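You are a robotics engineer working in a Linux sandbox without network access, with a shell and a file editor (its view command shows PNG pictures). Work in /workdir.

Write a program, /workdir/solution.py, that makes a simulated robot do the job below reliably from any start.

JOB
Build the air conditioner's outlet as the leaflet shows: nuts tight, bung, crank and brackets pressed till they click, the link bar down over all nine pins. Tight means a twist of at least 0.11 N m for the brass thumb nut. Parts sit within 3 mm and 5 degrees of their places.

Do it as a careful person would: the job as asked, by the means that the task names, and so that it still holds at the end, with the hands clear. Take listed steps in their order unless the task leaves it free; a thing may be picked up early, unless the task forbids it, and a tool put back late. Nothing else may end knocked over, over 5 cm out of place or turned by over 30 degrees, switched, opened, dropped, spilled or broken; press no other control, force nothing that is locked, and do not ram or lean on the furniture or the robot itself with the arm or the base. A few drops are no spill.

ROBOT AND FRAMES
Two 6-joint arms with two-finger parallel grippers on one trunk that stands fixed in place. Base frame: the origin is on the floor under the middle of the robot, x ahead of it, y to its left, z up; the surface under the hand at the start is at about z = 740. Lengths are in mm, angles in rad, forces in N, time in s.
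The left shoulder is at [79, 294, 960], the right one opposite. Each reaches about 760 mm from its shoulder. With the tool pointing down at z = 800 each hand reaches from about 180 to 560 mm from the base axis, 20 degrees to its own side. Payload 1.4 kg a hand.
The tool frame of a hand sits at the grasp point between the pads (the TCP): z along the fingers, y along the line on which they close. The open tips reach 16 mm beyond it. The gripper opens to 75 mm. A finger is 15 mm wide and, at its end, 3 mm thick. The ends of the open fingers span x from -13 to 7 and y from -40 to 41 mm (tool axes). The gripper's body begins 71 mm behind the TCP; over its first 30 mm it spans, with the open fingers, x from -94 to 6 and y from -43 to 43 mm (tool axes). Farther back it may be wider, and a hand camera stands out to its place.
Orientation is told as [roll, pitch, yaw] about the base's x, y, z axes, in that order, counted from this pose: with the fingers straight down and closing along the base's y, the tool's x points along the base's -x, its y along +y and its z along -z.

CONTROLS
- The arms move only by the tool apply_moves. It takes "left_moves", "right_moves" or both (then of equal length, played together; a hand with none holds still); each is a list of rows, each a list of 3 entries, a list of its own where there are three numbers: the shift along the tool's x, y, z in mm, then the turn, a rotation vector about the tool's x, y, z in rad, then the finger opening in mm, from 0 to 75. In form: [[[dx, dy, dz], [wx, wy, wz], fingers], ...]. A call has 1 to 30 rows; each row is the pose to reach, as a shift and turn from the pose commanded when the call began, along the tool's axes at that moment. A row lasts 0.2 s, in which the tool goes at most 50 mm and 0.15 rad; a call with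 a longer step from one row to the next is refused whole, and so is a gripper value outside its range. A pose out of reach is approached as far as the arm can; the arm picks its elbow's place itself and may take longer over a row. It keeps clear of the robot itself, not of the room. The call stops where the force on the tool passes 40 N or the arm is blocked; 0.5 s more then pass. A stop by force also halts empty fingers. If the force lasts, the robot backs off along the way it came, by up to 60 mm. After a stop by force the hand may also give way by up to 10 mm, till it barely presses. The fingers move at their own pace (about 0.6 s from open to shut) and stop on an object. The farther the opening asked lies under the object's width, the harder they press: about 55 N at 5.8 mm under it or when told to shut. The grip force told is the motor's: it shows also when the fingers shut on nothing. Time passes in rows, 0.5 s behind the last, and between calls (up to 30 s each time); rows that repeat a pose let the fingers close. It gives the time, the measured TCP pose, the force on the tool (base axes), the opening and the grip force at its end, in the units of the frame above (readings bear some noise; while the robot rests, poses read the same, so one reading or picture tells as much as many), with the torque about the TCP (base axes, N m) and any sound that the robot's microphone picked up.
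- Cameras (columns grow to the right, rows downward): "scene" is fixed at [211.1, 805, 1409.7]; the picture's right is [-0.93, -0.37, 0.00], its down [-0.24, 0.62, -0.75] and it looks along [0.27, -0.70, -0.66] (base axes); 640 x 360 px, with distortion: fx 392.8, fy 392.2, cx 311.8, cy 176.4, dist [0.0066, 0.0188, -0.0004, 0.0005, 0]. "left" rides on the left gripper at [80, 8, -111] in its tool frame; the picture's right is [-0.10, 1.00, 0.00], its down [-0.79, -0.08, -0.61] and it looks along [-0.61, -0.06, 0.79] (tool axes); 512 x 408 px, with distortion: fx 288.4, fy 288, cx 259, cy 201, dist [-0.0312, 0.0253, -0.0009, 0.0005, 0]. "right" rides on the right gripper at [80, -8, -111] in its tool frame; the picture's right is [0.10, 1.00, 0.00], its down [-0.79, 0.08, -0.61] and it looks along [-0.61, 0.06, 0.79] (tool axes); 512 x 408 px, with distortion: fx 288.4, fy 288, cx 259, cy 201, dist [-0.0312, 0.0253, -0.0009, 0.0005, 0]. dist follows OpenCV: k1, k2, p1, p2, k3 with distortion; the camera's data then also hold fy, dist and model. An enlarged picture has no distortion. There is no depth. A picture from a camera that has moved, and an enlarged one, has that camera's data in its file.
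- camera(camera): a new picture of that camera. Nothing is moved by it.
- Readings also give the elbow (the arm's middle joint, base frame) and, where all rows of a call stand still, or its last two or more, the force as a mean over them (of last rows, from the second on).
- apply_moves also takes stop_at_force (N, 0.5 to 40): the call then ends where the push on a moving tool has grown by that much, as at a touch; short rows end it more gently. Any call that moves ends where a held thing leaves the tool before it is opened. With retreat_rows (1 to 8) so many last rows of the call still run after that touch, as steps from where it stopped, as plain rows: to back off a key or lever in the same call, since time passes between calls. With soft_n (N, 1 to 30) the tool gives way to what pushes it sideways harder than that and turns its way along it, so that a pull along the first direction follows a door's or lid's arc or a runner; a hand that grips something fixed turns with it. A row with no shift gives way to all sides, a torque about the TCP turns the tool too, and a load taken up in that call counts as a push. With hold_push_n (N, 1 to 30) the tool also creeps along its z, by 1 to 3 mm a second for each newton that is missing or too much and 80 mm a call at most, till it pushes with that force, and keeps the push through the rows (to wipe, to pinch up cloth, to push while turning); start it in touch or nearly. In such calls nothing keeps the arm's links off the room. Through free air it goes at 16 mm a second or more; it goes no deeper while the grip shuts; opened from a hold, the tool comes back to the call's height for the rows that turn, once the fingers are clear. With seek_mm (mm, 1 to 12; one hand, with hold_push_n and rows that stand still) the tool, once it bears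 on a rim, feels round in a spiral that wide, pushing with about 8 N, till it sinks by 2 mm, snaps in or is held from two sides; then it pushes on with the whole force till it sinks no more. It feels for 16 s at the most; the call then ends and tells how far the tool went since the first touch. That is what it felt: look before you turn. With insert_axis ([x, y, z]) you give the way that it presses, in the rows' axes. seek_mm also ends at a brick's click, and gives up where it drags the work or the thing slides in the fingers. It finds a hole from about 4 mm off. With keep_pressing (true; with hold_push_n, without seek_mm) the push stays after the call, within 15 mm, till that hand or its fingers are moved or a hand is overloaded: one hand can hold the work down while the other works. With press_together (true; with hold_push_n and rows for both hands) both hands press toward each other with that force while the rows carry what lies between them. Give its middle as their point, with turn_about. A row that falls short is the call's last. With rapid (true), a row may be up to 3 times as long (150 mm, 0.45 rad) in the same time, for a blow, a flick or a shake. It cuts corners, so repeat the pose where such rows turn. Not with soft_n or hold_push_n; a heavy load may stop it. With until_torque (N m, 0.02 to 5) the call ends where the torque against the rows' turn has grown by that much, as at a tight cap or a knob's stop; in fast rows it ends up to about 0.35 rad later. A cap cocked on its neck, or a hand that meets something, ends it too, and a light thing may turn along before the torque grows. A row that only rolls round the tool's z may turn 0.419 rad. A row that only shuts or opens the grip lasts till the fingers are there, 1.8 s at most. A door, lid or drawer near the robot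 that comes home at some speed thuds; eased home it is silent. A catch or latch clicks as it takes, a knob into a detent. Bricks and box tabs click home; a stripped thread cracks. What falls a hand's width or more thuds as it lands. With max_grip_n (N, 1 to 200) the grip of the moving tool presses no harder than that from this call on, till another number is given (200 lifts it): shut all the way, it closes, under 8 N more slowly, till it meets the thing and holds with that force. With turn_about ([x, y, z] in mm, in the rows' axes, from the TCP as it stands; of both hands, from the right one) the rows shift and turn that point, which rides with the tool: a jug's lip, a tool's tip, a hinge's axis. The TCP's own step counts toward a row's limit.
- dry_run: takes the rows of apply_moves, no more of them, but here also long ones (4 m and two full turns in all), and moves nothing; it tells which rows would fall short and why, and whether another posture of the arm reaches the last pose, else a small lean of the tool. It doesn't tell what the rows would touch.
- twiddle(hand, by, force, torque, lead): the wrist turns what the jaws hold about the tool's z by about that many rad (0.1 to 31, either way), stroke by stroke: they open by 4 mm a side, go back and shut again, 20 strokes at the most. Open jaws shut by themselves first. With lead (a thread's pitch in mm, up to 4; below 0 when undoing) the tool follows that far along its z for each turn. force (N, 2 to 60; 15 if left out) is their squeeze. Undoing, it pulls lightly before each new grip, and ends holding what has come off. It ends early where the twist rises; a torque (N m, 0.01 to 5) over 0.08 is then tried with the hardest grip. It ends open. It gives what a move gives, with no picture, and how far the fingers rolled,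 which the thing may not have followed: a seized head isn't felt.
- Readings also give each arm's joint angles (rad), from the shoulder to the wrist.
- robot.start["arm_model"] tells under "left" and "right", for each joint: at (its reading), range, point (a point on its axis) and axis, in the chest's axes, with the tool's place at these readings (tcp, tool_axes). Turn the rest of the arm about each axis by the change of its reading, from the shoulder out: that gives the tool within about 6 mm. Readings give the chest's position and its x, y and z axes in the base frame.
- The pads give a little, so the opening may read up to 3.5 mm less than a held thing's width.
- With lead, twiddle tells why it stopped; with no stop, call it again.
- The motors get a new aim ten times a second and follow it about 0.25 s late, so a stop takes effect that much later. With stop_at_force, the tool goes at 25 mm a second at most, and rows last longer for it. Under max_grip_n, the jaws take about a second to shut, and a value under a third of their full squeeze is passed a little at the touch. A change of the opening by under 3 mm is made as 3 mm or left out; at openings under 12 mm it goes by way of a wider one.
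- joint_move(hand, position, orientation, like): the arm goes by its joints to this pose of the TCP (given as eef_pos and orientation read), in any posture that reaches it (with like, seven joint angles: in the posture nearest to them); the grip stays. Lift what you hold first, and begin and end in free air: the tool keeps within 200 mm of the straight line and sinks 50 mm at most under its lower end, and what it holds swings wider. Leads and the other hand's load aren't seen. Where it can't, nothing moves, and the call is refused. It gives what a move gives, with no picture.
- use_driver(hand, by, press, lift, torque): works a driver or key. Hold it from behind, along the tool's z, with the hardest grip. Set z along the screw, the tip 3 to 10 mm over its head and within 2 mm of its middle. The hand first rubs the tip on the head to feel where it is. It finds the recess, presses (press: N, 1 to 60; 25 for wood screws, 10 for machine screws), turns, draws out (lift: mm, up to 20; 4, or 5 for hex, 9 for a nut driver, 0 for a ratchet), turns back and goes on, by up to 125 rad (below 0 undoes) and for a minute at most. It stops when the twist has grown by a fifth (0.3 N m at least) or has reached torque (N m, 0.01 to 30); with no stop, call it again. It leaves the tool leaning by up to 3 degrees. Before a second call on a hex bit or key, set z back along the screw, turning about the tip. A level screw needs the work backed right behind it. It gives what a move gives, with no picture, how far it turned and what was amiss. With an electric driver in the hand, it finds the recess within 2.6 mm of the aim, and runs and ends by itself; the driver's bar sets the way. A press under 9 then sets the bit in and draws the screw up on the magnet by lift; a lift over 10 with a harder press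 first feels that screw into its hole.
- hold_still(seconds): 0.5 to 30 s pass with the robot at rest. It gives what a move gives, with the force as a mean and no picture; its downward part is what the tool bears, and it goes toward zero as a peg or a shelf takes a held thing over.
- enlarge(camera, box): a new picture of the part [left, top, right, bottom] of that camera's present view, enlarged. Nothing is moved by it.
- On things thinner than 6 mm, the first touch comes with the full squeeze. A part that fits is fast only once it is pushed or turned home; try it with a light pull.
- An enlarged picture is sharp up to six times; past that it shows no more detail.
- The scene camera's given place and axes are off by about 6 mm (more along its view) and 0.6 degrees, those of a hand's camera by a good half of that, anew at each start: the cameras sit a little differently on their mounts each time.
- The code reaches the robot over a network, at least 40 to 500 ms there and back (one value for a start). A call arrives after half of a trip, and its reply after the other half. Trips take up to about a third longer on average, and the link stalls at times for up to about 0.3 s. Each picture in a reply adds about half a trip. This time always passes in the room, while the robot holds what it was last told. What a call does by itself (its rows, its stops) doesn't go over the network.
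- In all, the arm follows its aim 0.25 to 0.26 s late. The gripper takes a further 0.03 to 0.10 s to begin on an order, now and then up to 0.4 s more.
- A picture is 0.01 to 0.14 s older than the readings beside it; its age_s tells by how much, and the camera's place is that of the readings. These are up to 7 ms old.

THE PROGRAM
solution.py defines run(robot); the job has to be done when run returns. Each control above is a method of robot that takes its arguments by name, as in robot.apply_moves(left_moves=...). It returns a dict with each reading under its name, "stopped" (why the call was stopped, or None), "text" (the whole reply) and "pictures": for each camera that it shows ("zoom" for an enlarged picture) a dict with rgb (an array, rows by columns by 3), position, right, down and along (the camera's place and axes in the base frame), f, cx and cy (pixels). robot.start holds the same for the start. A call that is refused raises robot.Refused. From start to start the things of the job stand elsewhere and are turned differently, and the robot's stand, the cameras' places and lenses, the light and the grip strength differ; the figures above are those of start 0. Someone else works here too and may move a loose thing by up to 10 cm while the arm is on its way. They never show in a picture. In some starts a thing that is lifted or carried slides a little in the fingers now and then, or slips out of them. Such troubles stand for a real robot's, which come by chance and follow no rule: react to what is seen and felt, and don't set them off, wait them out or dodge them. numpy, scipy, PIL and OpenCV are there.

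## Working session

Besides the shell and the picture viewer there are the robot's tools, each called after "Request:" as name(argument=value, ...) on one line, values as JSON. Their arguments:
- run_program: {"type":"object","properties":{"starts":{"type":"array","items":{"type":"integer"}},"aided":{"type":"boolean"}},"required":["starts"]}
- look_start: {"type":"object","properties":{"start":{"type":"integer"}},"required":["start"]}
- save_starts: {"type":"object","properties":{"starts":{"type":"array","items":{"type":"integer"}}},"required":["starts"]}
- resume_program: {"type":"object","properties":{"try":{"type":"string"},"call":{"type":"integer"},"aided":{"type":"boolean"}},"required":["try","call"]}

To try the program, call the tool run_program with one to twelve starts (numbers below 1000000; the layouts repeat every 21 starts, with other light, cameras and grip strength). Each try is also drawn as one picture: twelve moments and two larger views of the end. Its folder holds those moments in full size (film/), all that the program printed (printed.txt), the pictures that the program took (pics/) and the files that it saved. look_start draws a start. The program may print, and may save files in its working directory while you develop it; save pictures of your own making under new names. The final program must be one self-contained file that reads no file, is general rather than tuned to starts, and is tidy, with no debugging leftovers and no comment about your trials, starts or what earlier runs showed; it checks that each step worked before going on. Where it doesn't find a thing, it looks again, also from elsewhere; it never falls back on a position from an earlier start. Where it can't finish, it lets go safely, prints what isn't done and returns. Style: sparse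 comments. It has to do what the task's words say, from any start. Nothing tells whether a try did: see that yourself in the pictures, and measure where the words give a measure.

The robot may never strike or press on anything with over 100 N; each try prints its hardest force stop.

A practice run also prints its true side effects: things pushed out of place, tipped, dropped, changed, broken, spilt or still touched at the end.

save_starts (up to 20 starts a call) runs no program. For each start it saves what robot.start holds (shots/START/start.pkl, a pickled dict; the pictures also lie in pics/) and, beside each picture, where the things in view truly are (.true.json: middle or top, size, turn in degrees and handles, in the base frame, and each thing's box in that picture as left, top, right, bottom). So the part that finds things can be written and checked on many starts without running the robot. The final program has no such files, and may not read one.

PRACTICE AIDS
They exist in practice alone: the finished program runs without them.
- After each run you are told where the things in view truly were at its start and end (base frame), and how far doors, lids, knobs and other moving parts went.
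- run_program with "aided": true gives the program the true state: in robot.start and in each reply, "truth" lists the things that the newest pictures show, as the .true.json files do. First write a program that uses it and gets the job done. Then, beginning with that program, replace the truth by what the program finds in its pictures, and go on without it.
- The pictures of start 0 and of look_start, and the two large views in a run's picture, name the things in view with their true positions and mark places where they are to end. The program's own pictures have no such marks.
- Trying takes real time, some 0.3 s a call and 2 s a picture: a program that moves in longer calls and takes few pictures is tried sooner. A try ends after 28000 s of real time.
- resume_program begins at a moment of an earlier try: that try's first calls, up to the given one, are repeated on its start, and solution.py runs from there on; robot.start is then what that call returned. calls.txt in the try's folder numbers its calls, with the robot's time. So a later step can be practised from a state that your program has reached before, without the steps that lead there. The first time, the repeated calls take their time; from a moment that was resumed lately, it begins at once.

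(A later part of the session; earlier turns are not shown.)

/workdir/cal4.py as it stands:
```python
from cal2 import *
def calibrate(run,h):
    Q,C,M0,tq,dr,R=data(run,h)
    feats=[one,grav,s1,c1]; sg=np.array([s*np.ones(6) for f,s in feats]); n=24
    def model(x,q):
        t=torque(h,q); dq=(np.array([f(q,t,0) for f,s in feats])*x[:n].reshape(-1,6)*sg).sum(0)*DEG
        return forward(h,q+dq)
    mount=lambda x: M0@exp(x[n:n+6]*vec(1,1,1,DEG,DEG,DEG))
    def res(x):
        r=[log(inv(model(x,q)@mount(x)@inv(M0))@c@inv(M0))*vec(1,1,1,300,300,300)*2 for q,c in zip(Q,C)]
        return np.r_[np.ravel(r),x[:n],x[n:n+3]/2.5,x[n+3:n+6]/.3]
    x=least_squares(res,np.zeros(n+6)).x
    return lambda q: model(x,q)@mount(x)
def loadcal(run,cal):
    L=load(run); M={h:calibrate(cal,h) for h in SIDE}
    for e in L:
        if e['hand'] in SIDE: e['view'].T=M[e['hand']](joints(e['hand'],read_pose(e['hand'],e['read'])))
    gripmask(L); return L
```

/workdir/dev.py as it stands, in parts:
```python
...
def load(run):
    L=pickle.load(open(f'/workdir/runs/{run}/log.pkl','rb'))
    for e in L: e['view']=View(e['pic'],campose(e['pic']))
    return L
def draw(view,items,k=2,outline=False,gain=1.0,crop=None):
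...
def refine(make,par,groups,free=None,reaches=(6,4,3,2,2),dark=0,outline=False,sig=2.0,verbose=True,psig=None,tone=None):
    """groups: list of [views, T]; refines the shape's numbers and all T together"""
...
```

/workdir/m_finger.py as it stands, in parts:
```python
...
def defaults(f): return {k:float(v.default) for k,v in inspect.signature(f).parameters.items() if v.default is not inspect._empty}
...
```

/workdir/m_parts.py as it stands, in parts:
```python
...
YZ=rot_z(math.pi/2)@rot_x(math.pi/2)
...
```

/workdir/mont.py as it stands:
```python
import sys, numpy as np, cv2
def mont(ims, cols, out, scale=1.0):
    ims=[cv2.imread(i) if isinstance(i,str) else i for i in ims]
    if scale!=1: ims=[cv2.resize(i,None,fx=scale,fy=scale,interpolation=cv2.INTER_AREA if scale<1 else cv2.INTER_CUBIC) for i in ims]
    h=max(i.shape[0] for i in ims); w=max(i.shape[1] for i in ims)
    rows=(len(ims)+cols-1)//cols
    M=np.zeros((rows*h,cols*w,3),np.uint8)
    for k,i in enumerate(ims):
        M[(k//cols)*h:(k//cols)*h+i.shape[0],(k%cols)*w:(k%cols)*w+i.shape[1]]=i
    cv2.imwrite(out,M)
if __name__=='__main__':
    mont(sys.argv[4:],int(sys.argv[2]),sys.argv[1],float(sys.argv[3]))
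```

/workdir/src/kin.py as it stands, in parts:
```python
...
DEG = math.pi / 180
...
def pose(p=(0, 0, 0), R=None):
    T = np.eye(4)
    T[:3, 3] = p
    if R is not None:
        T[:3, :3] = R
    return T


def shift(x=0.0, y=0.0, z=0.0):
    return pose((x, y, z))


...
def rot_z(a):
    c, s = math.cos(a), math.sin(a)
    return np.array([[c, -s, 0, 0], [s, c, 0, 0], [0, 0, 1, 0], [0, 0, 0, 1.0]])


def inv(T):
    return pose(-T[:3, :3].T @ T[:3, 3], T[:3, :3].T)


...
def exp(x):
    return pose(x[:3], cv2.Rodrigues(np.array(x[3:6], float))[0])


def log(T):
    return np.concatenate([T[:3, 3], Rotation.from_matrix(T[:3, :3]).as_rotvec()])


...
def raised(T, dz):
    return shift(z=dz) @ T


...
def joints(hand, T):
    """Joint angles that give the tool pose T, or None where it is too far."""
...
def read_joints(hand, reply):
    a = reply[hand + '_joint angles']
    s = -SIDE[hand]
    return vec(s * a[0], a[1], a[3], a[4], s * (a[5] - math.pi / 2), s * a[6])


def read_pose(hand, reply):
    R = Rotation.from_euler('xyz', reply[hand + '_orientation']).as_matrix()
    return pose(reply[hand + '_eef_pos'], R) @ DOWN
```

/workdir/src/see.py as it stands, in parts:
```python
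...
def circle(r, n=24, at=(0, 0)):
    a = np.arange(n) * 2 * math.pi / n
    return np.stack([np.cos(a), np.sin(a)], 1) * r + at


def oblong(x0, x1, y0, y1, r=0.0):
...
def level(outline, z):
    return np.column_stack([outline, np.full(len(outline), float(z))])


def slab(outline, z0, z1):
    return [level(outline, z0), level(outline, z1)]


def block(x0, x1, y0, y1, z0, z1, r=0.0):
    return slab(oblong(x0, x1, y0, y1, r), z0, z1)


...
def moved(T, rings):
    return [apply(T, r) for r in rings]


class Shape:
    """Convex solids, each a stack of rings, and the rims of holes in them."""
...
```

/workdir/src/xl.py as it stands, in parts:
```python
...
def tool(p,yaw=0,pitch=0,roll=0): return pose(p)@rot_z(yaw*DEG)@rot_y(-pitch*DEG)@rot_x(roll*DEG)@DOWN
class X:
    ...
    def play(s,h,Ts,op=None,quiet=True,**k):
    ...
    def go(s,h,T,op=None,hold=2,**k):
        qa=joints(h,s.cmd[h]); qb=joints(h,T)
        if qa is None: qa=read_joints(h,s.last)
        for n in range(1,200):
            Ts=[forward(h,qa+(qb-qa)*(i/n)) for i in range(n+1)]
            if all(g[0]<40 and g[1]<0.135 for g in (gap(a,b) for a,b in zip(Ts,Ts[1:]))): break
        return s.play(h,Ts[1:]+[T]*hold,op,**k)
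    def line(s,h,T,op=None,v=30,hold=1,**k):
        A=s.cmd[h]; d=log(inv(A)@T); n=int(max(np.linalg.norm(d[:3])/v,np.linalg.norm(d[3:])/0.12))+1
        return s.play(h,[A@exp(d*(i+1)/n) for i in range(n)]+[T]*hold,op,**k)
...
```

View /workdir/v/a.png

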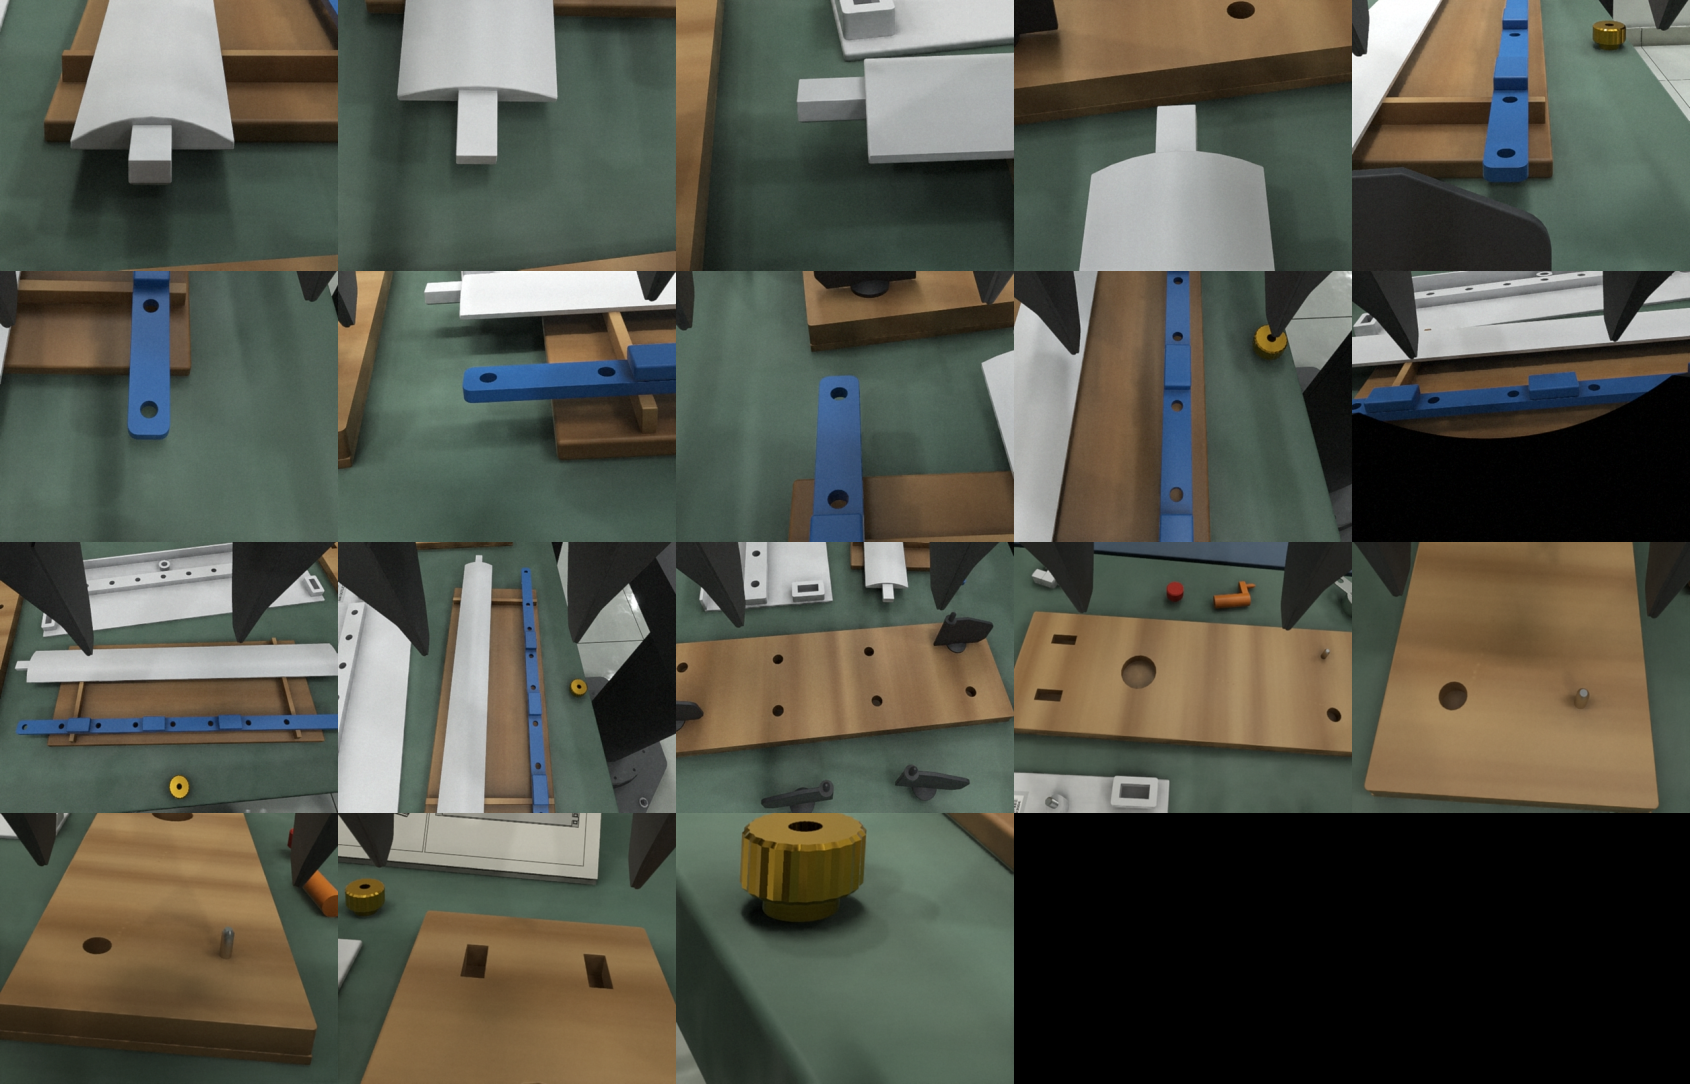

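```bash
cd /workdir; python - <<'E'
from dev import *
N={}
for r in sorted(glob.glob('runs/00[89]*')):
    L=pickle.load(open(r+'/log.pkl','rb'))
    for e in L:
        for t in e['truth'] or []: N.setdefault(t['name'],{})[r[5:]]=t
for n,d in N.items():
    if len(d)<11 or n in('crank',): print(n,[(k[4:],t['centre'],t['yaw']) for k,t in d.items()][:3],list(d.values())[0]['size'])
E
cat > m_more.py <<'E'
from m_parts import *
def louvre(l=185,w=21,z0=2.5,ze=3.5,top=9.5,sl=203,sw=5,st=8,k=.75):
    ys=np.array([1,.5,0,-.5,-1]); zs=ze+(top-ze)*np.array([0,k,1,k,0])
    sec=np.vstack([np.column_stack([ys*w,zs]),[[-w,z0],[w,z0]]])
    return Shape([moved(YZ,slab(sec,-l,l)),block(l,sl,-sw,sw,0,st),block(-sl,-l,-sw,sw,0,st)],step=2)
def bar(l=180,w=7,t=5.5,cr=4,h0=-171.5,hp=40,h8=171.5,hr=2.9,b0=-111.5,bp=80,bl=12,bw=6.5,top=11):
    return Shape([block(-l,l,-w,w,0,t,cr)]+[block(b0+bp*i-bl,b0+bp*i+bl,-bw,bw,t,top) for i in range(3)],[level(circle(hr,16,(x,0)),t) for x in [h0+hp*i for i in range(8)]+[h8]],step=2)
def rack(l=145,w=55,t=8,rx=115,rt=2.5,rw=52,top=18):
    return Shape([block(-l,l,-w,w,0,t)]+[block(s*rx-rt,s*rx+rt,-rw,rw,t,top) for s in(-1,1)],step=3)
def trayL(l=145,w=50,top=15,px=80,py=22,hr=4.3,ox=0,oy=0):
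    return Shape([block(-l,l,-w,w,0,top)],[level(circle(hr,16,(ox+px*i,oy+py*j)),top) for i in(-1.5,-.5,.5,1.5) for j in(-1,1)],step=3)
def trayR(l=145,w=50,top=15,bx=-118,by=22,br=5.5,cx=-118,cy=-22,cr=2.3,cz=24,mx=50,my=0,mr=15,sx=118,sy=22,sl=10.5,sw=4.5):
    return Shape([block(-l,l,-w,w,0,top),rod(cr,top,cz,(cx,cy))],[level(circle(br,16,(bx,by)),top),level(circle(mr,24,(mx,my)),top)]+[level(oblong(sx-sl,sx+sl,s*sy-sw,s*sy+sw),top) for s in(-1,1)],step=3)
if __name__=='__main__':
    L=loadcal('009_start0','006_start0'); V=lambda i:L[i]['view']
    P=lambda x,y,z,a: pose((x,y,z))@rot_z(a*DEG)
    items=[(louvre(),P(378,60,758,-94)),(bar(),P(306,65,758,-94)),(rack(),P(351,61,740,-94)),(trayL(),P(453,335,740,3)),(trayR(),P(470,-230,740,0))]
    mont([draw(V(i),items,1) for i in (48,52,54,62,64,56)],3,'v/a.png')
E
python m_more.py
```

```text
crank [('start0', [419.0, -333.0, 746.0], 102.0), ('start2', [457.0, -400.0, 746.0], 28.0), ('start3', [312.0, -246.0, 746.0], -94.0)] [13.0, 28.0, 46.0]
ribbed board [('start6', [335.0, 18.0, 749.0], -89.0)] [300.0, 124.0, 18.0]
vane block [('start6', [449.0, 290.0, 747.0], -90.0)] [90.0, 300.0, 15.0]
```

View /workdir/v/a.png

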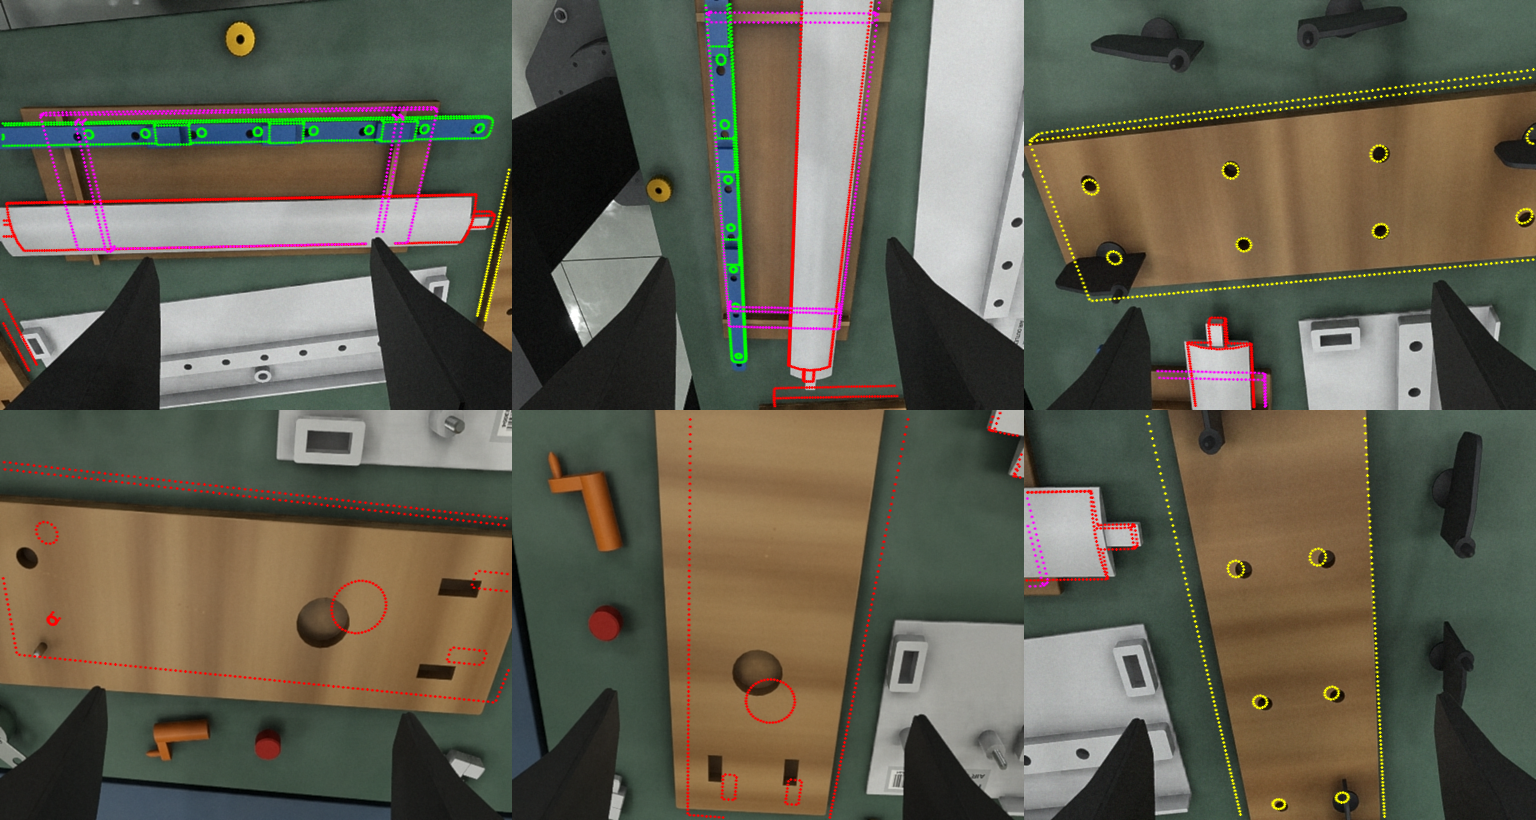

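```bash
cd /workdir; cat > m_more2.py <<'E'
from m_more import *
L=loadcal('009_start0','006_start0'); V=lambda i:L[i]['view']
P=lambda x,y,z,a: pose((x,y,z))@rot_z(a*DEG)
ims=[]
def do(make,T,idx,fixed,show,psig=(1,1,1,.01,.01,.01),**k):
    par={**defaults(make),**k}; S=make(**par); G=[]
    for i in idx:
        v=V(i); piv=inv(T)@v.T; res=[]
        for a in (-4,0,4):
          for b in (-4,0,4):
            res.append(fit(S,[v],T,(4,4,4,1,1,1),piv,(20,14,10,6,4,3),start=T@piv@shift(a,b)@inv(piv)))
        f=max(res,key=lambda f:f.score); G.append([[v],f.T])
    print(make.__name__,end=' ')
    par=refine(make,par,G,[k for k in par if k not in fixed],(12,10,8,6,4,3,3,2),psig=psig,sig=3)
    print(np.array([log(inv(T)@g[1]) for g in G]).mean(0))
    S=make(**par)
    for i in show: ims.append(draw(V(i),[(S,G[idx.index(i)][1])],1))
do(louvre,P(378,60,758,-94),[21,22,23,24,25,26,27,28,29,30,47,48,49,50,51,52],['sl','w'],[22,28])
do(bar,P(306,65,758,-94)@shift(2),[31,32,33,34,35,36,37,38,39,40,41,42,43,44,47,48,49,50,51,52],['l','hp'],[38,48])
do(rack,P(351,61,740,-94),[21,23,25,31,33,35,37,39,41,43,47,48,49,50,51,52],['l','top'],[48],l=150,w=62,rx=120,rw=60)
do(trayL,P(453,330,740,3),[53,54,55,56,57,58,59,60],['px'],[54],l=150,w=45,oy=5)
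do(trayR,P(457,-245,740,0),[61,62,63,64,65,66,67,68,69,70,71,72,73,74,75,76],['l'],[62,72],l=150,w=45,bx=-115,cx=-115,mx=45,my=3,sx=112,cy=-20,by=23)
do(nut,P(250,75,740,0),[78,80],['top'],[78],z0=4)
mont(ims,3,'v/a.png',0.8)
E
python m_more2.py
```

```text
louvre med res 0.10 l=186.21(0.05) z0=1.34(0.13) ze=1.34(0.13) top=7.02(0.19) sw=4.93(0.01) st=7.73(0.13) k=1.52(0.04)
[ 0.92  1.33  3.15  0.01  0.   -0.  ]
bar med res 0.16 w=6.99(0.01) t=4.78(0.03) cr=3.48(0.10) h0=-171.56(0.05) h8=171.71(0.45) hr=2.93(0.02) b0=-111.58(0.07) bp=80.00(0.05) bl=11.59(0.03) bw=6.80(0.02) top=10.44(0.05)
[ 1.53  0.59  3.98 -0.    0.    0.  ]
rack med res 0.17 w=61.95(0.07) t=7.09(0.07) rx=120.05(0.06) rt=2.41(0.03) rw=60.17(0.13)
[ 2.35  1.56 -1.    0.    0.    0.  ]
trayL med res 0.07 l=150.19(0.16) w=45.06(0.05) top=14.58(0.16) py=22.01(0.05) hr=4.41(0.03) ox=-0.15(0.16) oy=-0.00(0.05)
[-1.2   7.38  2.92  0.    0.01 -0.02]
trayR med res 0.07 w=46.29(0.08) top=14.58(0.08) bx=-116.17(0.15) by=21.29(0.14) br=5.43(0.06) cx=-116.63(0.21) cy=-20.12(0.13) cr=1.35(0.06) cz=24.42(0.44) mx=44.96(0.23) my=5.64(0.12) mr=14.71(0.06) sx=114.76(0.16) sy=20.21(0.11) sl=10.52(0.09) sw=3.87(0.11)
[-2.04  1.01  3.39 -0.    0.01  0.03]
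nut med res 0.21 r=9.96(0.03) z0=4.79(0.03) c=0.82(0.02) sr=6.24(0.06) hr=2.74(0.05)
[ 2.31  7.28  0.18 -0.01  0.01 -0.  ]
```

View /workdir/v/a.png

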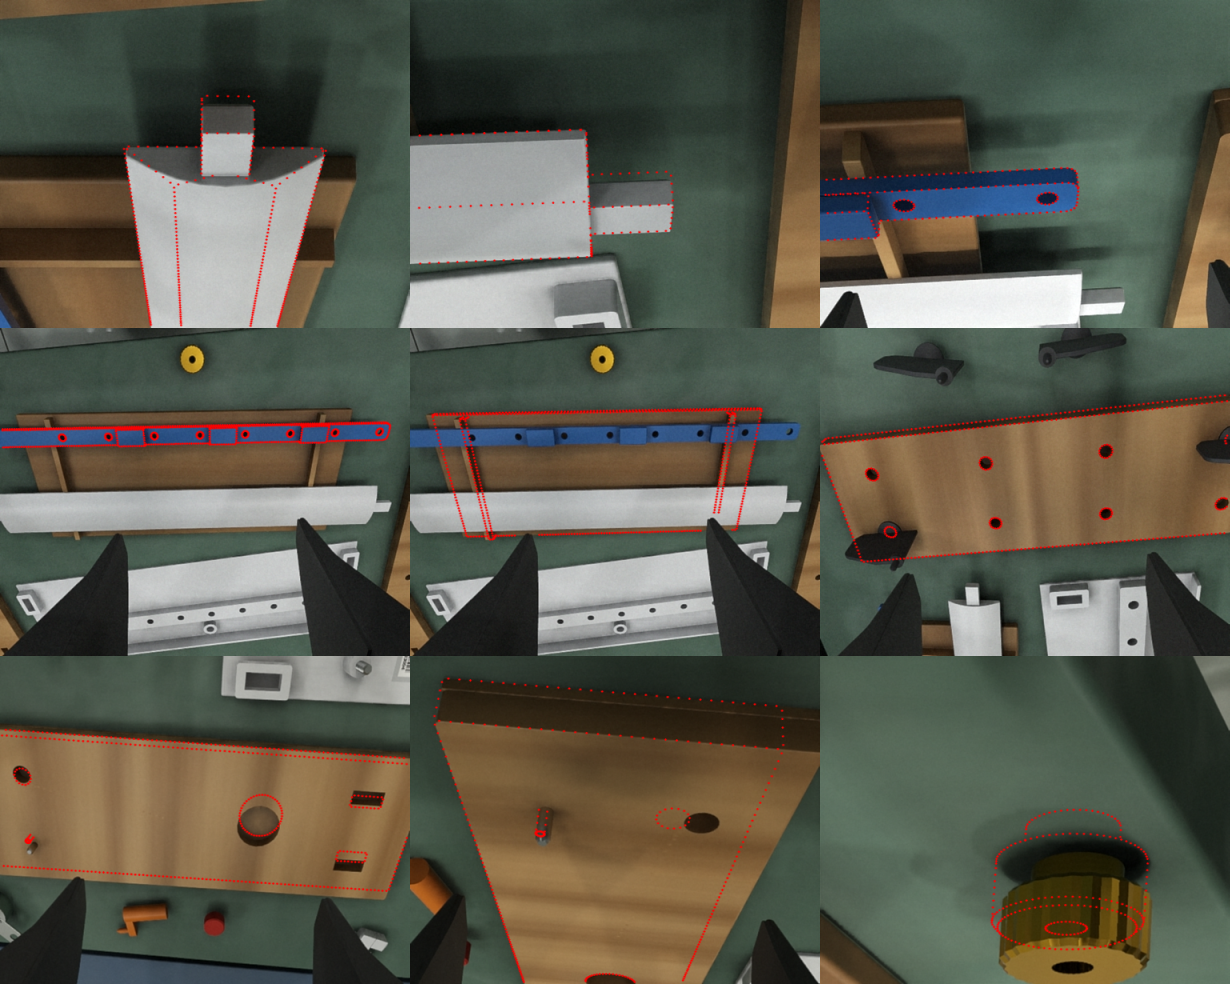

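```bash
cd /workdir; cat > m_more3.py <<'E'
exec(open('m_more2.py').read().split('do(louvre')[0])
def louvre(l=186,w=21,ze=1.5,top=9.5,sl=203,sw=5,s0=1,st=7):
    ys=np.linspace(1,-1,9); zs=ze+(top-ze)*(1-ys**2)
    sec=np.vstack([np.column_stack([ys*w,zs]),[[-w,0],[w,0]]])
    return Shape([moved(YZ,slab(sec,-l,l)),block(l,sl,-sw,sw,s0,st),block(-sl,-l,-sw,sw,s0,st)],step=2)
do(louvre,P(378,60,760,-94),[21,22,23,24,25,26,27,28,29,30,47,48,49,50,51,52],['sl','w'],[22,28,30])
do(trayR,P(457,-246,740,0),[61,62,63,64,65,66,67,68,69,70,71,72,73,74,75,76],['l'],[62,72,76],l=150,w=50,bx=-115,cx=-115,mx=45,my=0,sx=115,cy=-22,by=22,cr=2.3,sy=22)
mont(ims,3,'v/a.png',0.8)
E
python m_more3.py
```

```text
louvre med res 0.10 l=186.07(0.04) ze=1.02(0.08) top=8.43(0.08) sw=4.97(0.01) s0=0.24(0.08) st=5.93(0.08)
[ 0.74  1.08  2.19  0.01  0.   -0.  ]
trayR med res 0.11 w=51.22(0.05) top=12.01(0.12) bx=-115.32(0.12) by=24.87(0.09) br=5.57(0.06) cx=-115.30(0.18) cy=-23.50(0.11) cr=0.99(0.09) cz=24.05(0.33) mx=46.17(0.13) my=0.01(0.06) mr=14.57(0.04) sx=115.23(0.10) sy=24.66(0.04) sl=10.40(0.06) sw=4.52(0.03)
[-4.04  4.86  6.08 -0.01  0.01  0.03]
```

View /workdir/v/a.png

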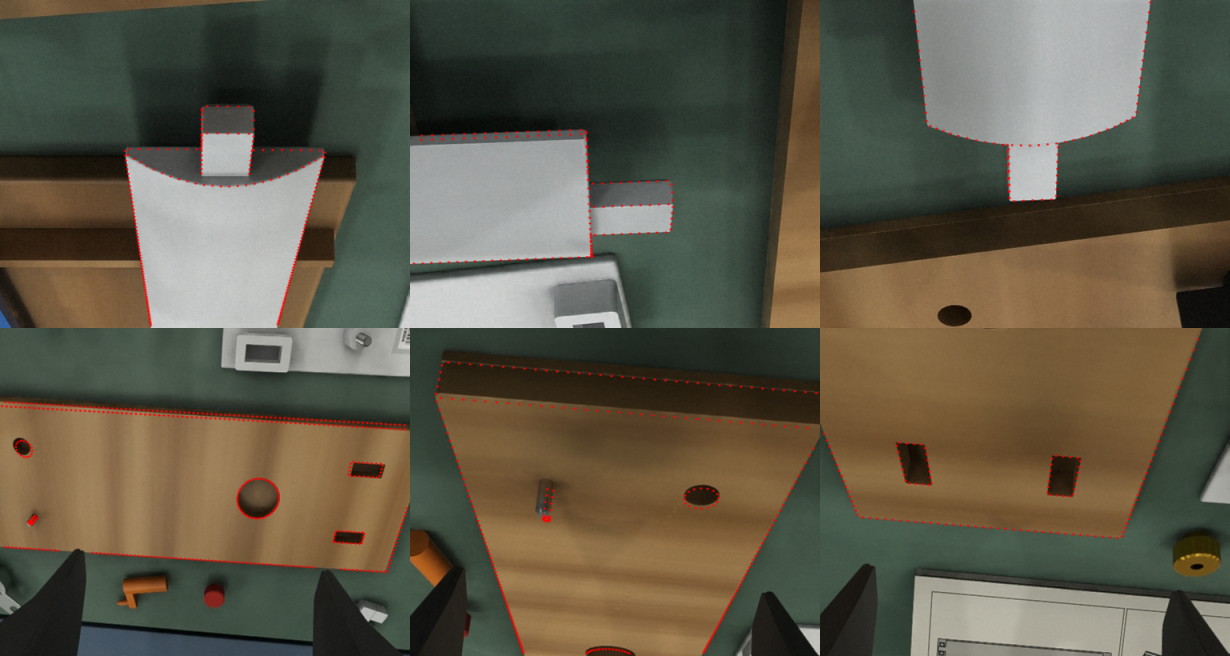

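```bash
cd /workdir
cat > src/x6.py <<'E'
def run(robot):
    x=X(robot); h='left'
    def show(tag,r=None):
        r=r or x.last; M=read_pose(h,r); d=M[:3,3]-x.cmd[h][:3,3]
        print(tag,'%.1f'%r['time'],np.round(d,1),np.round((read_joints(h,r)-joints(h,x.cmd[h]))/DEG,2),r[h+'_force'])
    x.go('right',tool([250,-420,980],-30))
    x.go(h,tool([530,100,860],0,25),0,hold=1); show('arrive')
    for i in range(10): show('hold',robot.hold_still(seconds=0.5 if i<7 else 3))
    T0=x.cmd[h]
    for ax in range(3):
        for i in (1,2,3,4,3,2,1,0):
            d=np.zeros(3); d[ax]=0.7*i; x.play(h,[pose(d)@T0]); M=read_pose(h,x.last); print('step',ax,round(.7*i,1),np.round(M[:3,3]-T0[:3,3],1))
    for k in range(4):
        x.line(h,raised(T0,40)); x.line(h,T0,v=(30,10,5,3)[k],hold=0); show('down'); show('hold',robot.hold_still(seconds=0.5)); show('hold',robot.hold_still(seconds=1))
    print(x.last['text'])
E
cat src/kin.py src/xl.py src/x6.py > solution.py
```

```text
(no output)
```

Request:
run_program(starts=[0])

```text
start 0: the program ran to its end; ended at 79 s after 52 calls; force stops 0; side effects: none; picture: runs/010_start0/film.png
truly, at the start (base frame, mm): air outlet base middle [519.0, 47.0, 759.0], turned -87.0 degrees; vane middle [681.0, 448.0, 774.0], turned 61.0 degrees; vane middle [334.0, 307.0, 778.0], turned -87.0 degrees; vane middle [277.0, 450.0, 774.0], turned 156.0 degrees; vane middle [384.0, 417.0, 774.0], turned -97.0 degrees; vane middle [476.0, 422.0, 774.0], turned 94.0 degrees; vane middle [270.0, 368.0, 774.0], turned 17.0 degrees; vane middle [572.0, 362.0, 778.0], turned -87.0 degrees; vane middle [730.0, 205.0, 774.0], turned 142.0 degrees; swing motor middle [297.0, -333.0, 755.0], turned -46.0 degrees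; link bar middle [306.0, 65.0, 763.0], turned -94.0 degrees; louvre middle [378.0, 60.0, 763.0], turned -94.0 degrees; drain bung middle [480.0, -325.0, 749.0], turned 137.0 degrees; brass thumb nut middle [250.0, 75.0, 747.0], turned -150.0 degrees; brass thumb nut middle [623.0, -145.0, 747.0], turned 91.0 degrees; louvre bracket middle [627.0, -97.0, 746.0], turned -72.0 degrees
truly, at the end (base frame, mm): air outlet base middle [519.0, 47.0, 759.0], turned -87.0 degrees; vane middle [681.0, 448.0, 774.0], turned 61.0 degrees; vane middle [334.0, 307.0, 778.0], turned -87.0 degrees; vane middle [277.0, 450.0, 774.0], turned 156.0 degrees; vane middle [384.0, 417.0, 774.0], turned -97.0 degrees; vane middle [476.0, 422.0, 774.0], turned 94.0 degrees; vane middle [270.0, 368.0, 774.0], turned 17.0 degrees; vane middle [572.0, 362.0, 778.0], turned -87.0 degrees; vane middle [730.0, 205.0, 774.0], turned 142.0 degrees; swing motor middle [297.0, -333.0, 755.0], turned -46.0 degrees; link bar middle [306.0, 65.0, 763.0], turned -94.0 degrees; louvre middle [378.0, 60.0, 763.0], turned -94.0 degrees; drain bung middle [480.0, -325.0, 749.0], turned 137.0 degrees; brass thumb nut middle [250.0, 75.0, 747.0], turned -150.0 degrees; brass thumb nut middle [623.0, -145.0, 747.0], turned 91.0 degrees; louvre bracket middle [607.0, -339.0, 746.0], turned 165.0 degrees
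1  -0.17] [-0.3, 0.4, 0.0]
hold 25.2 [-0.4 -4.2 -0.3] [-0.46  0.61 -0.93  0.65  0.1  -0.17] [-0.4, -0.5, -0.3]
step 0 0.7 [ 0.  -3.4  0.1]
step 0 1.4 [ 0.3 -2.4 -0.3]
step 0 2.1 [ 0.7 -1.7 -0.2]
step 0 2.8 [ 1.2 -1.7  0.2]
step 0 2.1 [ 1.5 -0.9  0.3]
step 0 1.4 [ 1.6 -0.9  0.3]
step 0 0.7 [ 0.8 -0.4 -0.5]
step 0 0.0 [ 0.8 -0.4 -0.5]
step 1 0.7 [-0.6  0.8 -1.1]
step 1 1.4 [-0.7  0.8 -1.2]
step 1 2.1 [-0.8  1.8 -0.9]
step 1 2.8 [-1.   3.4 -1.2]
step 1 2.1 [-1.3  2.9 -1.2]
step 1 1.4 [0.3 1.6 0.2]
step 1 0.7 [0.1 0.5 1. ]
step 1 0.0 [0.1 0.5 1. ]
step 2 0.7 [ 0.  -0.8  1.7]
step 2 1.4 [ 1.6 -0.6  2.6]
step 2 2.1 [ 0.8 -0.6  3.3]
step 2 2.8 [ 0.6 -0.5  2.9]
step 2 2.1 [0.1 0.3 2.3]
step 2 1.4 [ 0.2 -0.1  1.9]
step 2 0.7 [0.2 0.4 0.5]
step 2 0.0 [-0.1  1.4 -1.4]
down 53.4 [-0.6  1.8  0.9] [ 0.17 -0.3   0.39  0.02  0.1   0.23] [0.0, -0.3, 1.9]
hold 54.8 [-0.7  1.8  0.9] [ 0.17 -0.3   0.39  0.02  0.1   0.23] [0.3, -1.0, 1.7]
hold 56.7 [-1.1  2.   0.5] [ 0.17 -0.3   0.45  0.02  0.1   0.23] [0.4, -1.3, 1.5]
down 59.8 [ 0.6 -1.   1.4] [-0.06  0.21 -0.64  0.53  0.1   0.12] [-0.6, 0.6, 0.5]
hold 61.2 [ 0.5 -1.   1.4] [-0.06  0.21 -0.64  0.53  0.1   0.12] [-0.7, 0.7, 1.0]
hold 63.0 [ 0.5 -1.   1.3] [-0.06  0.21 -0.64  0.53  0.1   0.12] [0.1, 0.7, 0.5]
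down 66.9 [-0.1  1.1  1.3] [ 0.17 -0.07 -0.13  0.31  0.1   0.12] [0.0, 0.2, 1.8]
hold 68.3 [-0.2  1.1  1.3] [ 0.17 -0.07 -0.13  0.31  0.1   0.12] [-0.2, -0.1, 0.4]
hold 70.2 [-0.2  1.1  1.2] [ 0.17 -0.07 -0.13  0.31  0.1   0.12] [0.0, -0.4, 0.3]
down 75.3 [-0.   0.8  0.4] [ 0.06  0.1  -0.36  0.42  0.1   0.12] [2.5, -0.8, 0.5]
hold 76.7 [-0.   0.8  0.3] [ 0.06  0.1  -0.36  0.42  0.1   0.12] [2.3, -0.9, 0.7]
hold 78.5 [-0.1  0.8  0.3] [ 0.06  0.1  -0.36  0.42  0.1   0.12] [0.8, -1.0, 0.7]
time: 75.3
left_eef_pos: [530.0, 100.8, 860.4]
left_orientation: [0.0, -0.433, -0.002]
left_force: [2.5, -0.8, 0.5]
left_ft_torque: [0.0, 0.05, -0.01]
left_opening: 0.0
left_grip_force: 37.3
left_joint angles: [0.426, 0.787, 0.0, 1.216, 0.74, 1.745, 0.389]
left_elbow: [248.9, 215.0, 1146.0]
right_eef_pos: [248.8, -419.6, 981.3]
right_orientation: [-0.002, 0.0, -0.524]
right_force: [0.5, -0.3, 0.2]
right_ft_torque: [0.03, 0.03, 0.03]
right_opening: 75.1
right_grip_force: 0.1
right_joint angles: [-0.557, -0.019, 0.0, 1.838, 1.321, 1.573, -0.031]
right_elbow: [73.1, -308.0, 1224.2]
left joints allow a turn about the tool's z of: [2.443, -1.571]
chest position: [-0.1, 0.2, 960.2]
chest axes: [[1.0, 0.0, 0.0], [0.0, 1.0, 0.0], [0.0, 0.0, 1.0]]
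```

```bash
cd /workdir; cat runs/010_start0/printed.txt | head -36
```

```text
arrive 4.2 [ 0.2 -4.1  0.4] [-0.35  0.5  -1.04  0.65  0.1  -0.17] [1.5, -0.1, 0.2]
hold 5.5 [ 0.1 -4.   0.1] [-0.35  0.5  -1.04  0.65  0.1  -0.11] [0.3, 0.3, 0.0]
hold 6.9 [ 0.  -4.1  0. ] [-0.46  0.5  -1.04  0.65  0.1  -0.11] [-0.4, 0.2, 0.0]
hold 8.2 [ 0.  -4.1  0. ] [-0.46  0.5  -1.04  0.65  0.1  -0.11] [0.0, 1.0, 0.8]
hold 9.6 [ 0.  -4.1 -0.1] [-0.46  0.5  -1.04  0.65  0.1  -0.11] [-0.2, 1.0, 1.0]
hold 10.9 [ 0.  -4.1 -0.1] [-0.46  0.5  -1.04  0.65  0.1  -0.17] [0.2, -0.3, 1.5]
hold 12.3 [-0.3 -4.2 -0.1] [-0.46  0.5  -0.93  0.65  0.1  -0.17] [-0.5, 0.7, 0.5]
hold 13.7 [-0.3 -4.2 -0.1] [-0.46  0.5  -0.93  0.65  0.1  -0.17] [-0.6, -0.1, 0.2]
hold 17.5 [-0.3 -4.2 -0.2] [-0.46  0.5  -0.93  0.65  0.1  -0.17] [-0.2, -0.2, 0.6]
hold 21.4 [-0.4 -4.2 -0.3] [-0.46  0.61 -0.93  0.65  0.1  -0.17] [-0.3, 0.4, 0.0]
hold 25.2 [-0.4 -4.2 -0.3] [-0.46  0.61 -0.93  0.65  0.1  -0.17] [-0.4, -0.5, -0.3]
step 0 0.7 [ 0.  -3.4  0.1]
step 0 1.4 [ 0.3 -2.4 -0.3]
step 0 2.1 [ 0.7 -1.7 -0.2]
step 0 2.8 [ 1.2 -1.7  0.2]
step 0 2.1 [ 1.5 -0.9  0.3]
step 0 1.4 [ 1.6 -0.9  0.3]
step 0 0.7 [ 0.8 -0.4 -0.5]
step 0 0.0 [ 0.8 -0.4 -0.5]
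step 1 0.7 [-0.6  0.8 -1.1]
step 1 1.4 [-0.7  0.8 -1.2]
step 1 2.1 [-0.8  1.8 -0.9]
step 1 2.8 [-1.   3.4 -1.2]
step 1 2.1 [-1.3  2.9 -1.2]
step 1 1.4 [0.3 1.6 0.2]
step 1 0.7 [0.1 0.5 1. ]
step 1 0.0 [0.1 0.5 1. ]
step 2 0.7 [ 0.  -0.8  1.7]
step 2 1.4 [ 1.6 -0.6  2.6]
step 2 2.1 [ 0.8 -0.6  3.3]
step 2 2.8 [ 0.6 -0.5  2.9]
step 2 2.1 [0.1 0.3 2.3]
step 2 1.4 [ 0.2 -0.1  1.9]
step 2 0.7 [0.2 0.4 0.5]
step 2 0.0 [-0.1  1.4 -1.4]
down 53.4 [-0.6  1.8  0.9] [ 0.17 -0.3   0.39  0.02  0.1   0.23] [0.0, -0.3, 1.9]
```

```bash
cd /workdir; cat > src/x7.py <<'E'
def run(robot):
    x=X(robot); h='left'; out=[]
    x.go('right',tool([250,-420,980],-30))
    err=lambda: read_pose(h,x.last)[:3,3]-x.cmd[h][:3,3]
    f=open('out.txt','w')
    def stat(tag,E):
        E=np.array(E); print(tag,'mean',np.round(E.mean(0),1),'sd',np.round(E.std(0),2),'rms xy %.2f'%np.sqrt((E[:,:2]**2).sum(1).mean()),file=f); out.append((tag,E))
    T0=tool([530,100,860],0,25); far=tool([400,350,900],20,0)
    for tag,rows in (('still1',[T0]),('still5',[T0]*5),('tiny5',[raised(T0,.1),T0,raised(T0,.1),raised(T0,.05),T0]),('tiny15',[raised(T0,.1*(i%2)) for i in range(15)])):
        x.go(h,far,0); x.go(h,T0,hold=0); E=[err()]
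        for i in range(6): x.play(h,rows); E.append(err())
        print(tag,*[np.round(e,1) for e in E],file=f)
    for tag,v,hold in (('1row',16,0),('5row',3.1,0),('5row+3',3.1,3),('10row',1.55,0),('20row',.76,0)):
        E=[];U=[]
        for i in range(8):
            x.line(h,raised(T0,15),v=v,hold=hold); U.append(err()); x.line(h,T0,v=v,hold=hold); E.append(err())
        stat(tag+' down',E); stat(tag+' up',U)
    rng=np.random.default_rng(0)
    for tag,n in (('rand1',1),('rand3',3),('rand8',8)):
        E=[]
        for i in range(14):
            T=pose(rng.normal(size=3))@T0; A=x.cmd[h]; d=log(inv(A)@T); x.play(h,[A@exp(d*(k+1)/n) for k in range(n)]); E.append(err())
        stat(tag,E)
    f.close()
E
cat src/kin.py src/xl.py src/x7.py > solution.py
```

```text
(no output)
```

Request:
run_program(starts=[0,1])

```text
start 0: the program ran to its end; ended at 357 s after 155 calls; force stops 0; side effects: none; picture: runs/011_start0/film.png
truly, at the start (base frame, mm): air outlet base middle [519.0, 47.0, 759.0], turned -87.0 degrees; vane middle [681.0, 448.0, 774.0], turned 61.0 degrees; vane middle [334.0, 307.0, 778.0], turned -87.0 degrees; vane middle [277.0, 450.0, 774.0], turned 156.0 degrees; vane middle [384.0, 417.0, 774.0], turned -97.0 degrees; vane middle [476.0, 422.0, 774.0], turned 94.0 degrees; vane middle [270.0, 368.0, 774.0], turned 17.0 degrees; vane middle [572.0, 362.0, 778.0], turned -87.0 degrees; vane middle [730.0, 205.0, 774.0], turned 142.0 degrees; swing motor middle [297.0, -333.0, 755.0], turned -46.0 degrees; link bar middle [306.0, 65.0, 763.0], turned -94.0 degrees; louvre middle [378.0, 60.0, 763.0], turned -94.0 degrees; drain bung middle [480.0, -325.0, 749.0], turned 137.0 degrees; brass thumb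 nut middle [250.0, 75.0, 747.0], turned -150.0 degrees; brass thumb nut middle [623.0, -145.0, 747.0], turned 91.0 degrees; louvre bracket middle [627.0, -97.0, 746.0], turned -72.0 degrees
truly, at the end (base frame, mm): air outlet base middle [519.0, 47.0, 759.0], turned -87.0 degrees; vane middle [681.0, 448.0, 774.0], turned 61.0 degrees; vane middle [334.0, 307.0, 778.0], turned -87.0 degrees; vane middle [277.0, 450.0, 774.0], turned 156.0 degrees; vane middle [384.0, 417.0, 774.0], turned -97.0 degrees; vane middle [476.0, 422.0, 774.0], turned 94.0 degrees; vane middle [270.0, 368.0, 774.0], turned 17.0 degrees; vane middle [572.0, 362.0, 778.0], turned -87.0 degrees; vane middle [730.0, 205.0, 774.0], turned 142.0 degrees; swing motor middle [297.0, -333.0, 755.0], turned -46.0 degrees; link bar middle [306.0, 65.0, 763.0], turned -94.0 degrees; louvre middle [378.0, 60.0, 763.0], turned -94.0 degrees; drain bung middle [480.0, -325.0, 749.0], turned 137.0 degrees; brass thumb nut middle [250.0, 75.0, 747.0], turned -150.0 degrees; brass thumb nut middle [623.0, -145.0, 747.0], turned 91.0 degrees; louvre bracket middle [607.0, -339.0, 746.0], turned 165.0 degrees

start 1: the program ran to its end; ended at 326 s after 155 calls; force stops 0; side effects: none; picture: runs/011_start1/film.png
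truly, at the start (base frame, mm): air outlet base middle [476.0, 100.0, 759.0], turned -90.0 degrees; vane middle [197.0, 376.0, 774.0], turned 48.0 degrees; vane middle [263.0, 511.0, 774.0], turned -168.0 degrees; vane middle [408.0, 532.0, 774.0], turned -53.0 degrees; vane middle [594.0, 266.0, 774.0], turned 128.0 degrees; vane middle [473.0, 544.0, 774.0], turned -166.0 degrees; vane middle [325.0, 531.0, 774.0], turned 13.0 degrees; vane middle [612.0, 364.0, 774.0], turned -116.0 degrees; vane middle [518.0, 378.0, 778.0], turned -90.0 degrees; swing motor middle [591.0, -148.0, 755.0], turned -120.0 degrees; link bar middle [283.0, 106.0, 763.0], turned -88.0 degrees; louvre middle [356.0, 109.0, 763.0], turned -88.0 degrees; drain bung middle [399.0, -277.0, 749.0], turned -98.0 degrees; brass thumb nut middle [481.0, -186.0, 762.0], turned 169.0 degrees; brass thumb nut middle [311.0, -156.0, 762.0], turned -171.0 degrees; louvre bracket middle [302.0, -291.0, 746.0], turned 61.0 degrees
truly, at the end (base frame, mm): air outlet base middle [476.0, 100.0, 759.0], turned -90.0 degrees; vane middle [197.0, 376.0, 774.0], turned 48.0 degrees; vane middle [263.0, 511.0, 774.0], turned -168.0 degrees; vane middle [408.0, 532.0, 774.0], turned -53.0 degrees; vane middle [594.0, 266.0, 774.0], turned 128.0 degrees; vane middle [473.0, 544.0, 774.0], turned -166.0 degrees; vane middle [325.0, 531.0, 774.0], turned 13.0 degrees; vane middle [612.0, 364.0, 774.0], turned -116.0 degrees; vane middle [518.0, 378.0, 778.0], turned -90.0 degrees; swing motor middle [591.0, -148.0, 755.0], turned -120.0 degrees; link bar middle [283.0, 106.0, 763.0], turned -88.0 degrees; louvre middle [356.0, 109.0, 763.0], turned -88.0 degrees; drain bung middle [399.0, -277.0, 749.0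], turned -98.0 degrees; brass thumb nut middle [481.0, -186.0, 762.0], turned 169.0 degrees; brass thumb nut middle [311.0, -156.0, 762.0], turned -171.0 degrees; louvre bracket middle [302.0, -291.0, 746.0], turned 61.0 degrees
```

```bash
cd /workdir; cat runs/011_start*/out.txt
```

```text
still1 [-1.3 -0.8  0.5] [-1.3 -1.2  0.8] [-1.3 -1.2  0.8] [-1.3 -1.1  0.7] [-1.3 -1.1  0.7] [-1.3 -1.1  0.7] [-1.2 -1.1  0.7]
still5 [ 0.3 -1.2  0.4] [ 1.4 -0.5  1.1] [ 1.4 -0.6  1.1] [ 1.5 -0.6  1.1] [ 1.5 -0.6  1.1] [ 1.5 -0.6  1.1] [ 1.6 -0.6  1.1]
tiny5 [-1.8  0.7  3.6] [-0.7 -0.9  2.2] [-0.6 -0.8  0.7] [-0.6 -0.8  0.7] [-0.3 -0.9  1. ] [-0.3 -0.9  1. ] [-0.1 -0.2  0.6]
tiny15 [-3.1  0.6 -1.5] [-0.1  0.4 -0.3] [ 0.   0.1 -0.5] [-0.3  0.3 -0.8] [ 0.  -0.1 -0.6] [ 0.1 -0.4  0.1] [ 0.5 -0.3  0.5]
1row down mean [0.  0.6 1.3] sd [0.6  1.09 0.8 ] rms xy 1.38
1row up mean [ 0.1  0.8 -1.4] sd [0.96 1.12 0.71] rms xy 1.67
5row down mean [ 0.3 -0.2  1. ] sd [0.55 0.43 0.49] rms xy 0.77
5row up mean [ 0.6 -0.5 -1.1] sd [0.7  0.35 0.85] rms xy 1.11
5row+3 down mean [-0.1  0.1  1.1] sd [0.54 0.48 0.37] rms xy 0.73
5row+3 up mean [ 0.8 -0.6 -0.7] sd [0.7  0.41 0.88] rms xy 1.27
10row down mean [ 0.2 -0.   0.9] sd [0.6  0.57 0.52] rms xy 0.85
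10row up mean [ 0.6 -0.3 -1.1] sd [0.42 0.5  0.93] rms xy 0.93
20row down mean [ 0.1 -0.3  1. ] sd [0.62 0.49 0.57] rms xy 0.85
20row up mean [ 0.6 -0.5 -1. ] sd [0.67 0.3  0.63] rms xy 1.10
rand1 mean [0.3 0.  0.4] sd [0.62 0.28 0.74] rms xy 0.75
rand3 mean [ 0.3  0.3 -0.2] sd [0.73 0.58 0.94] rms xy 1.04
rand8 mean [ 0.2 -0.  -0.1] sd [0.62 0.42 0.88] rms xy 0.76
still1 [-0.7 -0.2 -0.2] [-0.8 -0.7  0.1] [-0.8 -0.7  0.1] [-0.8 -0.7  0.1] [-0.8 -0.7  0.1] [-0.7 -0.7  0.1] [-0.7 -0.7  0.1]
still5 [-3.1  0.7  0.2] [-3.3  0.5  0.4] [-3.3  0.5  0.3] [-3.3  0.5  0.2] [-3.4  0.5  0.1] [-3.4  0.6  0.1] [-3.4  0.6  0. ]
tiny5 [-0.1 -1.4  0.1] [ 0.1 -1.6  0.1] [ 0.3 -1.1  0.5] [-0.3 -0.4 -0.6] [-0.3 -0.1 -0.7] [-0.3  0.  -0.6] [-0.3  0.1 -0.6]
tiny15 [-2.3 -1.6  0.2] [-1.2 -0.7 -0.5] [ 0.7 -0.2  0.4] [ 0.  -0.1 -0.2] [-0.1 -0.4 -0.2] [-0.5 -0.4 -0.5] [-0.1 -0.1 -0.5]
1row down mean [-0.3 -0.3  1. ] sd [0.75 0.37 0.67] rms xy 0.95
1row up mean [-0.4 -0.3 -2.1] sd [0.73 0.25 0.51] rms xy 0.95
5row down mean [-0.3  0.1  0.9] sd [0.3  0.38 0.49] rms xy 0.55
5row up mean [-0.2 -0.3 -1.7] sd [0.26 0.46 0.53] rms xy 0.65
5row+3 down mean [-0.3  0.1  1. ] sd [0.29 0.3  0.23] rms xy 0.53
5row+3 up mean [ 0.  -0.3 -1.6] sd [0.38 0.38 0.46] rms xy 0.61
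10row down mean [-0.5  0.   0.6] sd [0.56 0.35 0.37] rms xy 0.84
10row up mean [-0.  -0.3 -1.6] sd [0.33 0.39 0.49] rms xy 0.58
20row down mean [-0.8 -0.   0.2] sd [0.41 0.29 0.37] rms xy 0.92
20row up mean [ 0.2 -0.4 -1.2] sd [0.32 0.32 0.49] rms xy 0.65
rand1 mean [-0.2 -0.6 -0. ] sd [0.48 0.4  1.04] rms xy 0.91
rand3 mean [-0.4  0.1 -0.7] sd [0.64 0.58 0.76] rms xy 0.97
rand8 mean [-0.3  0.1 -0.4] sd [0.47 0.43 0.89] rms xy 0.70
```

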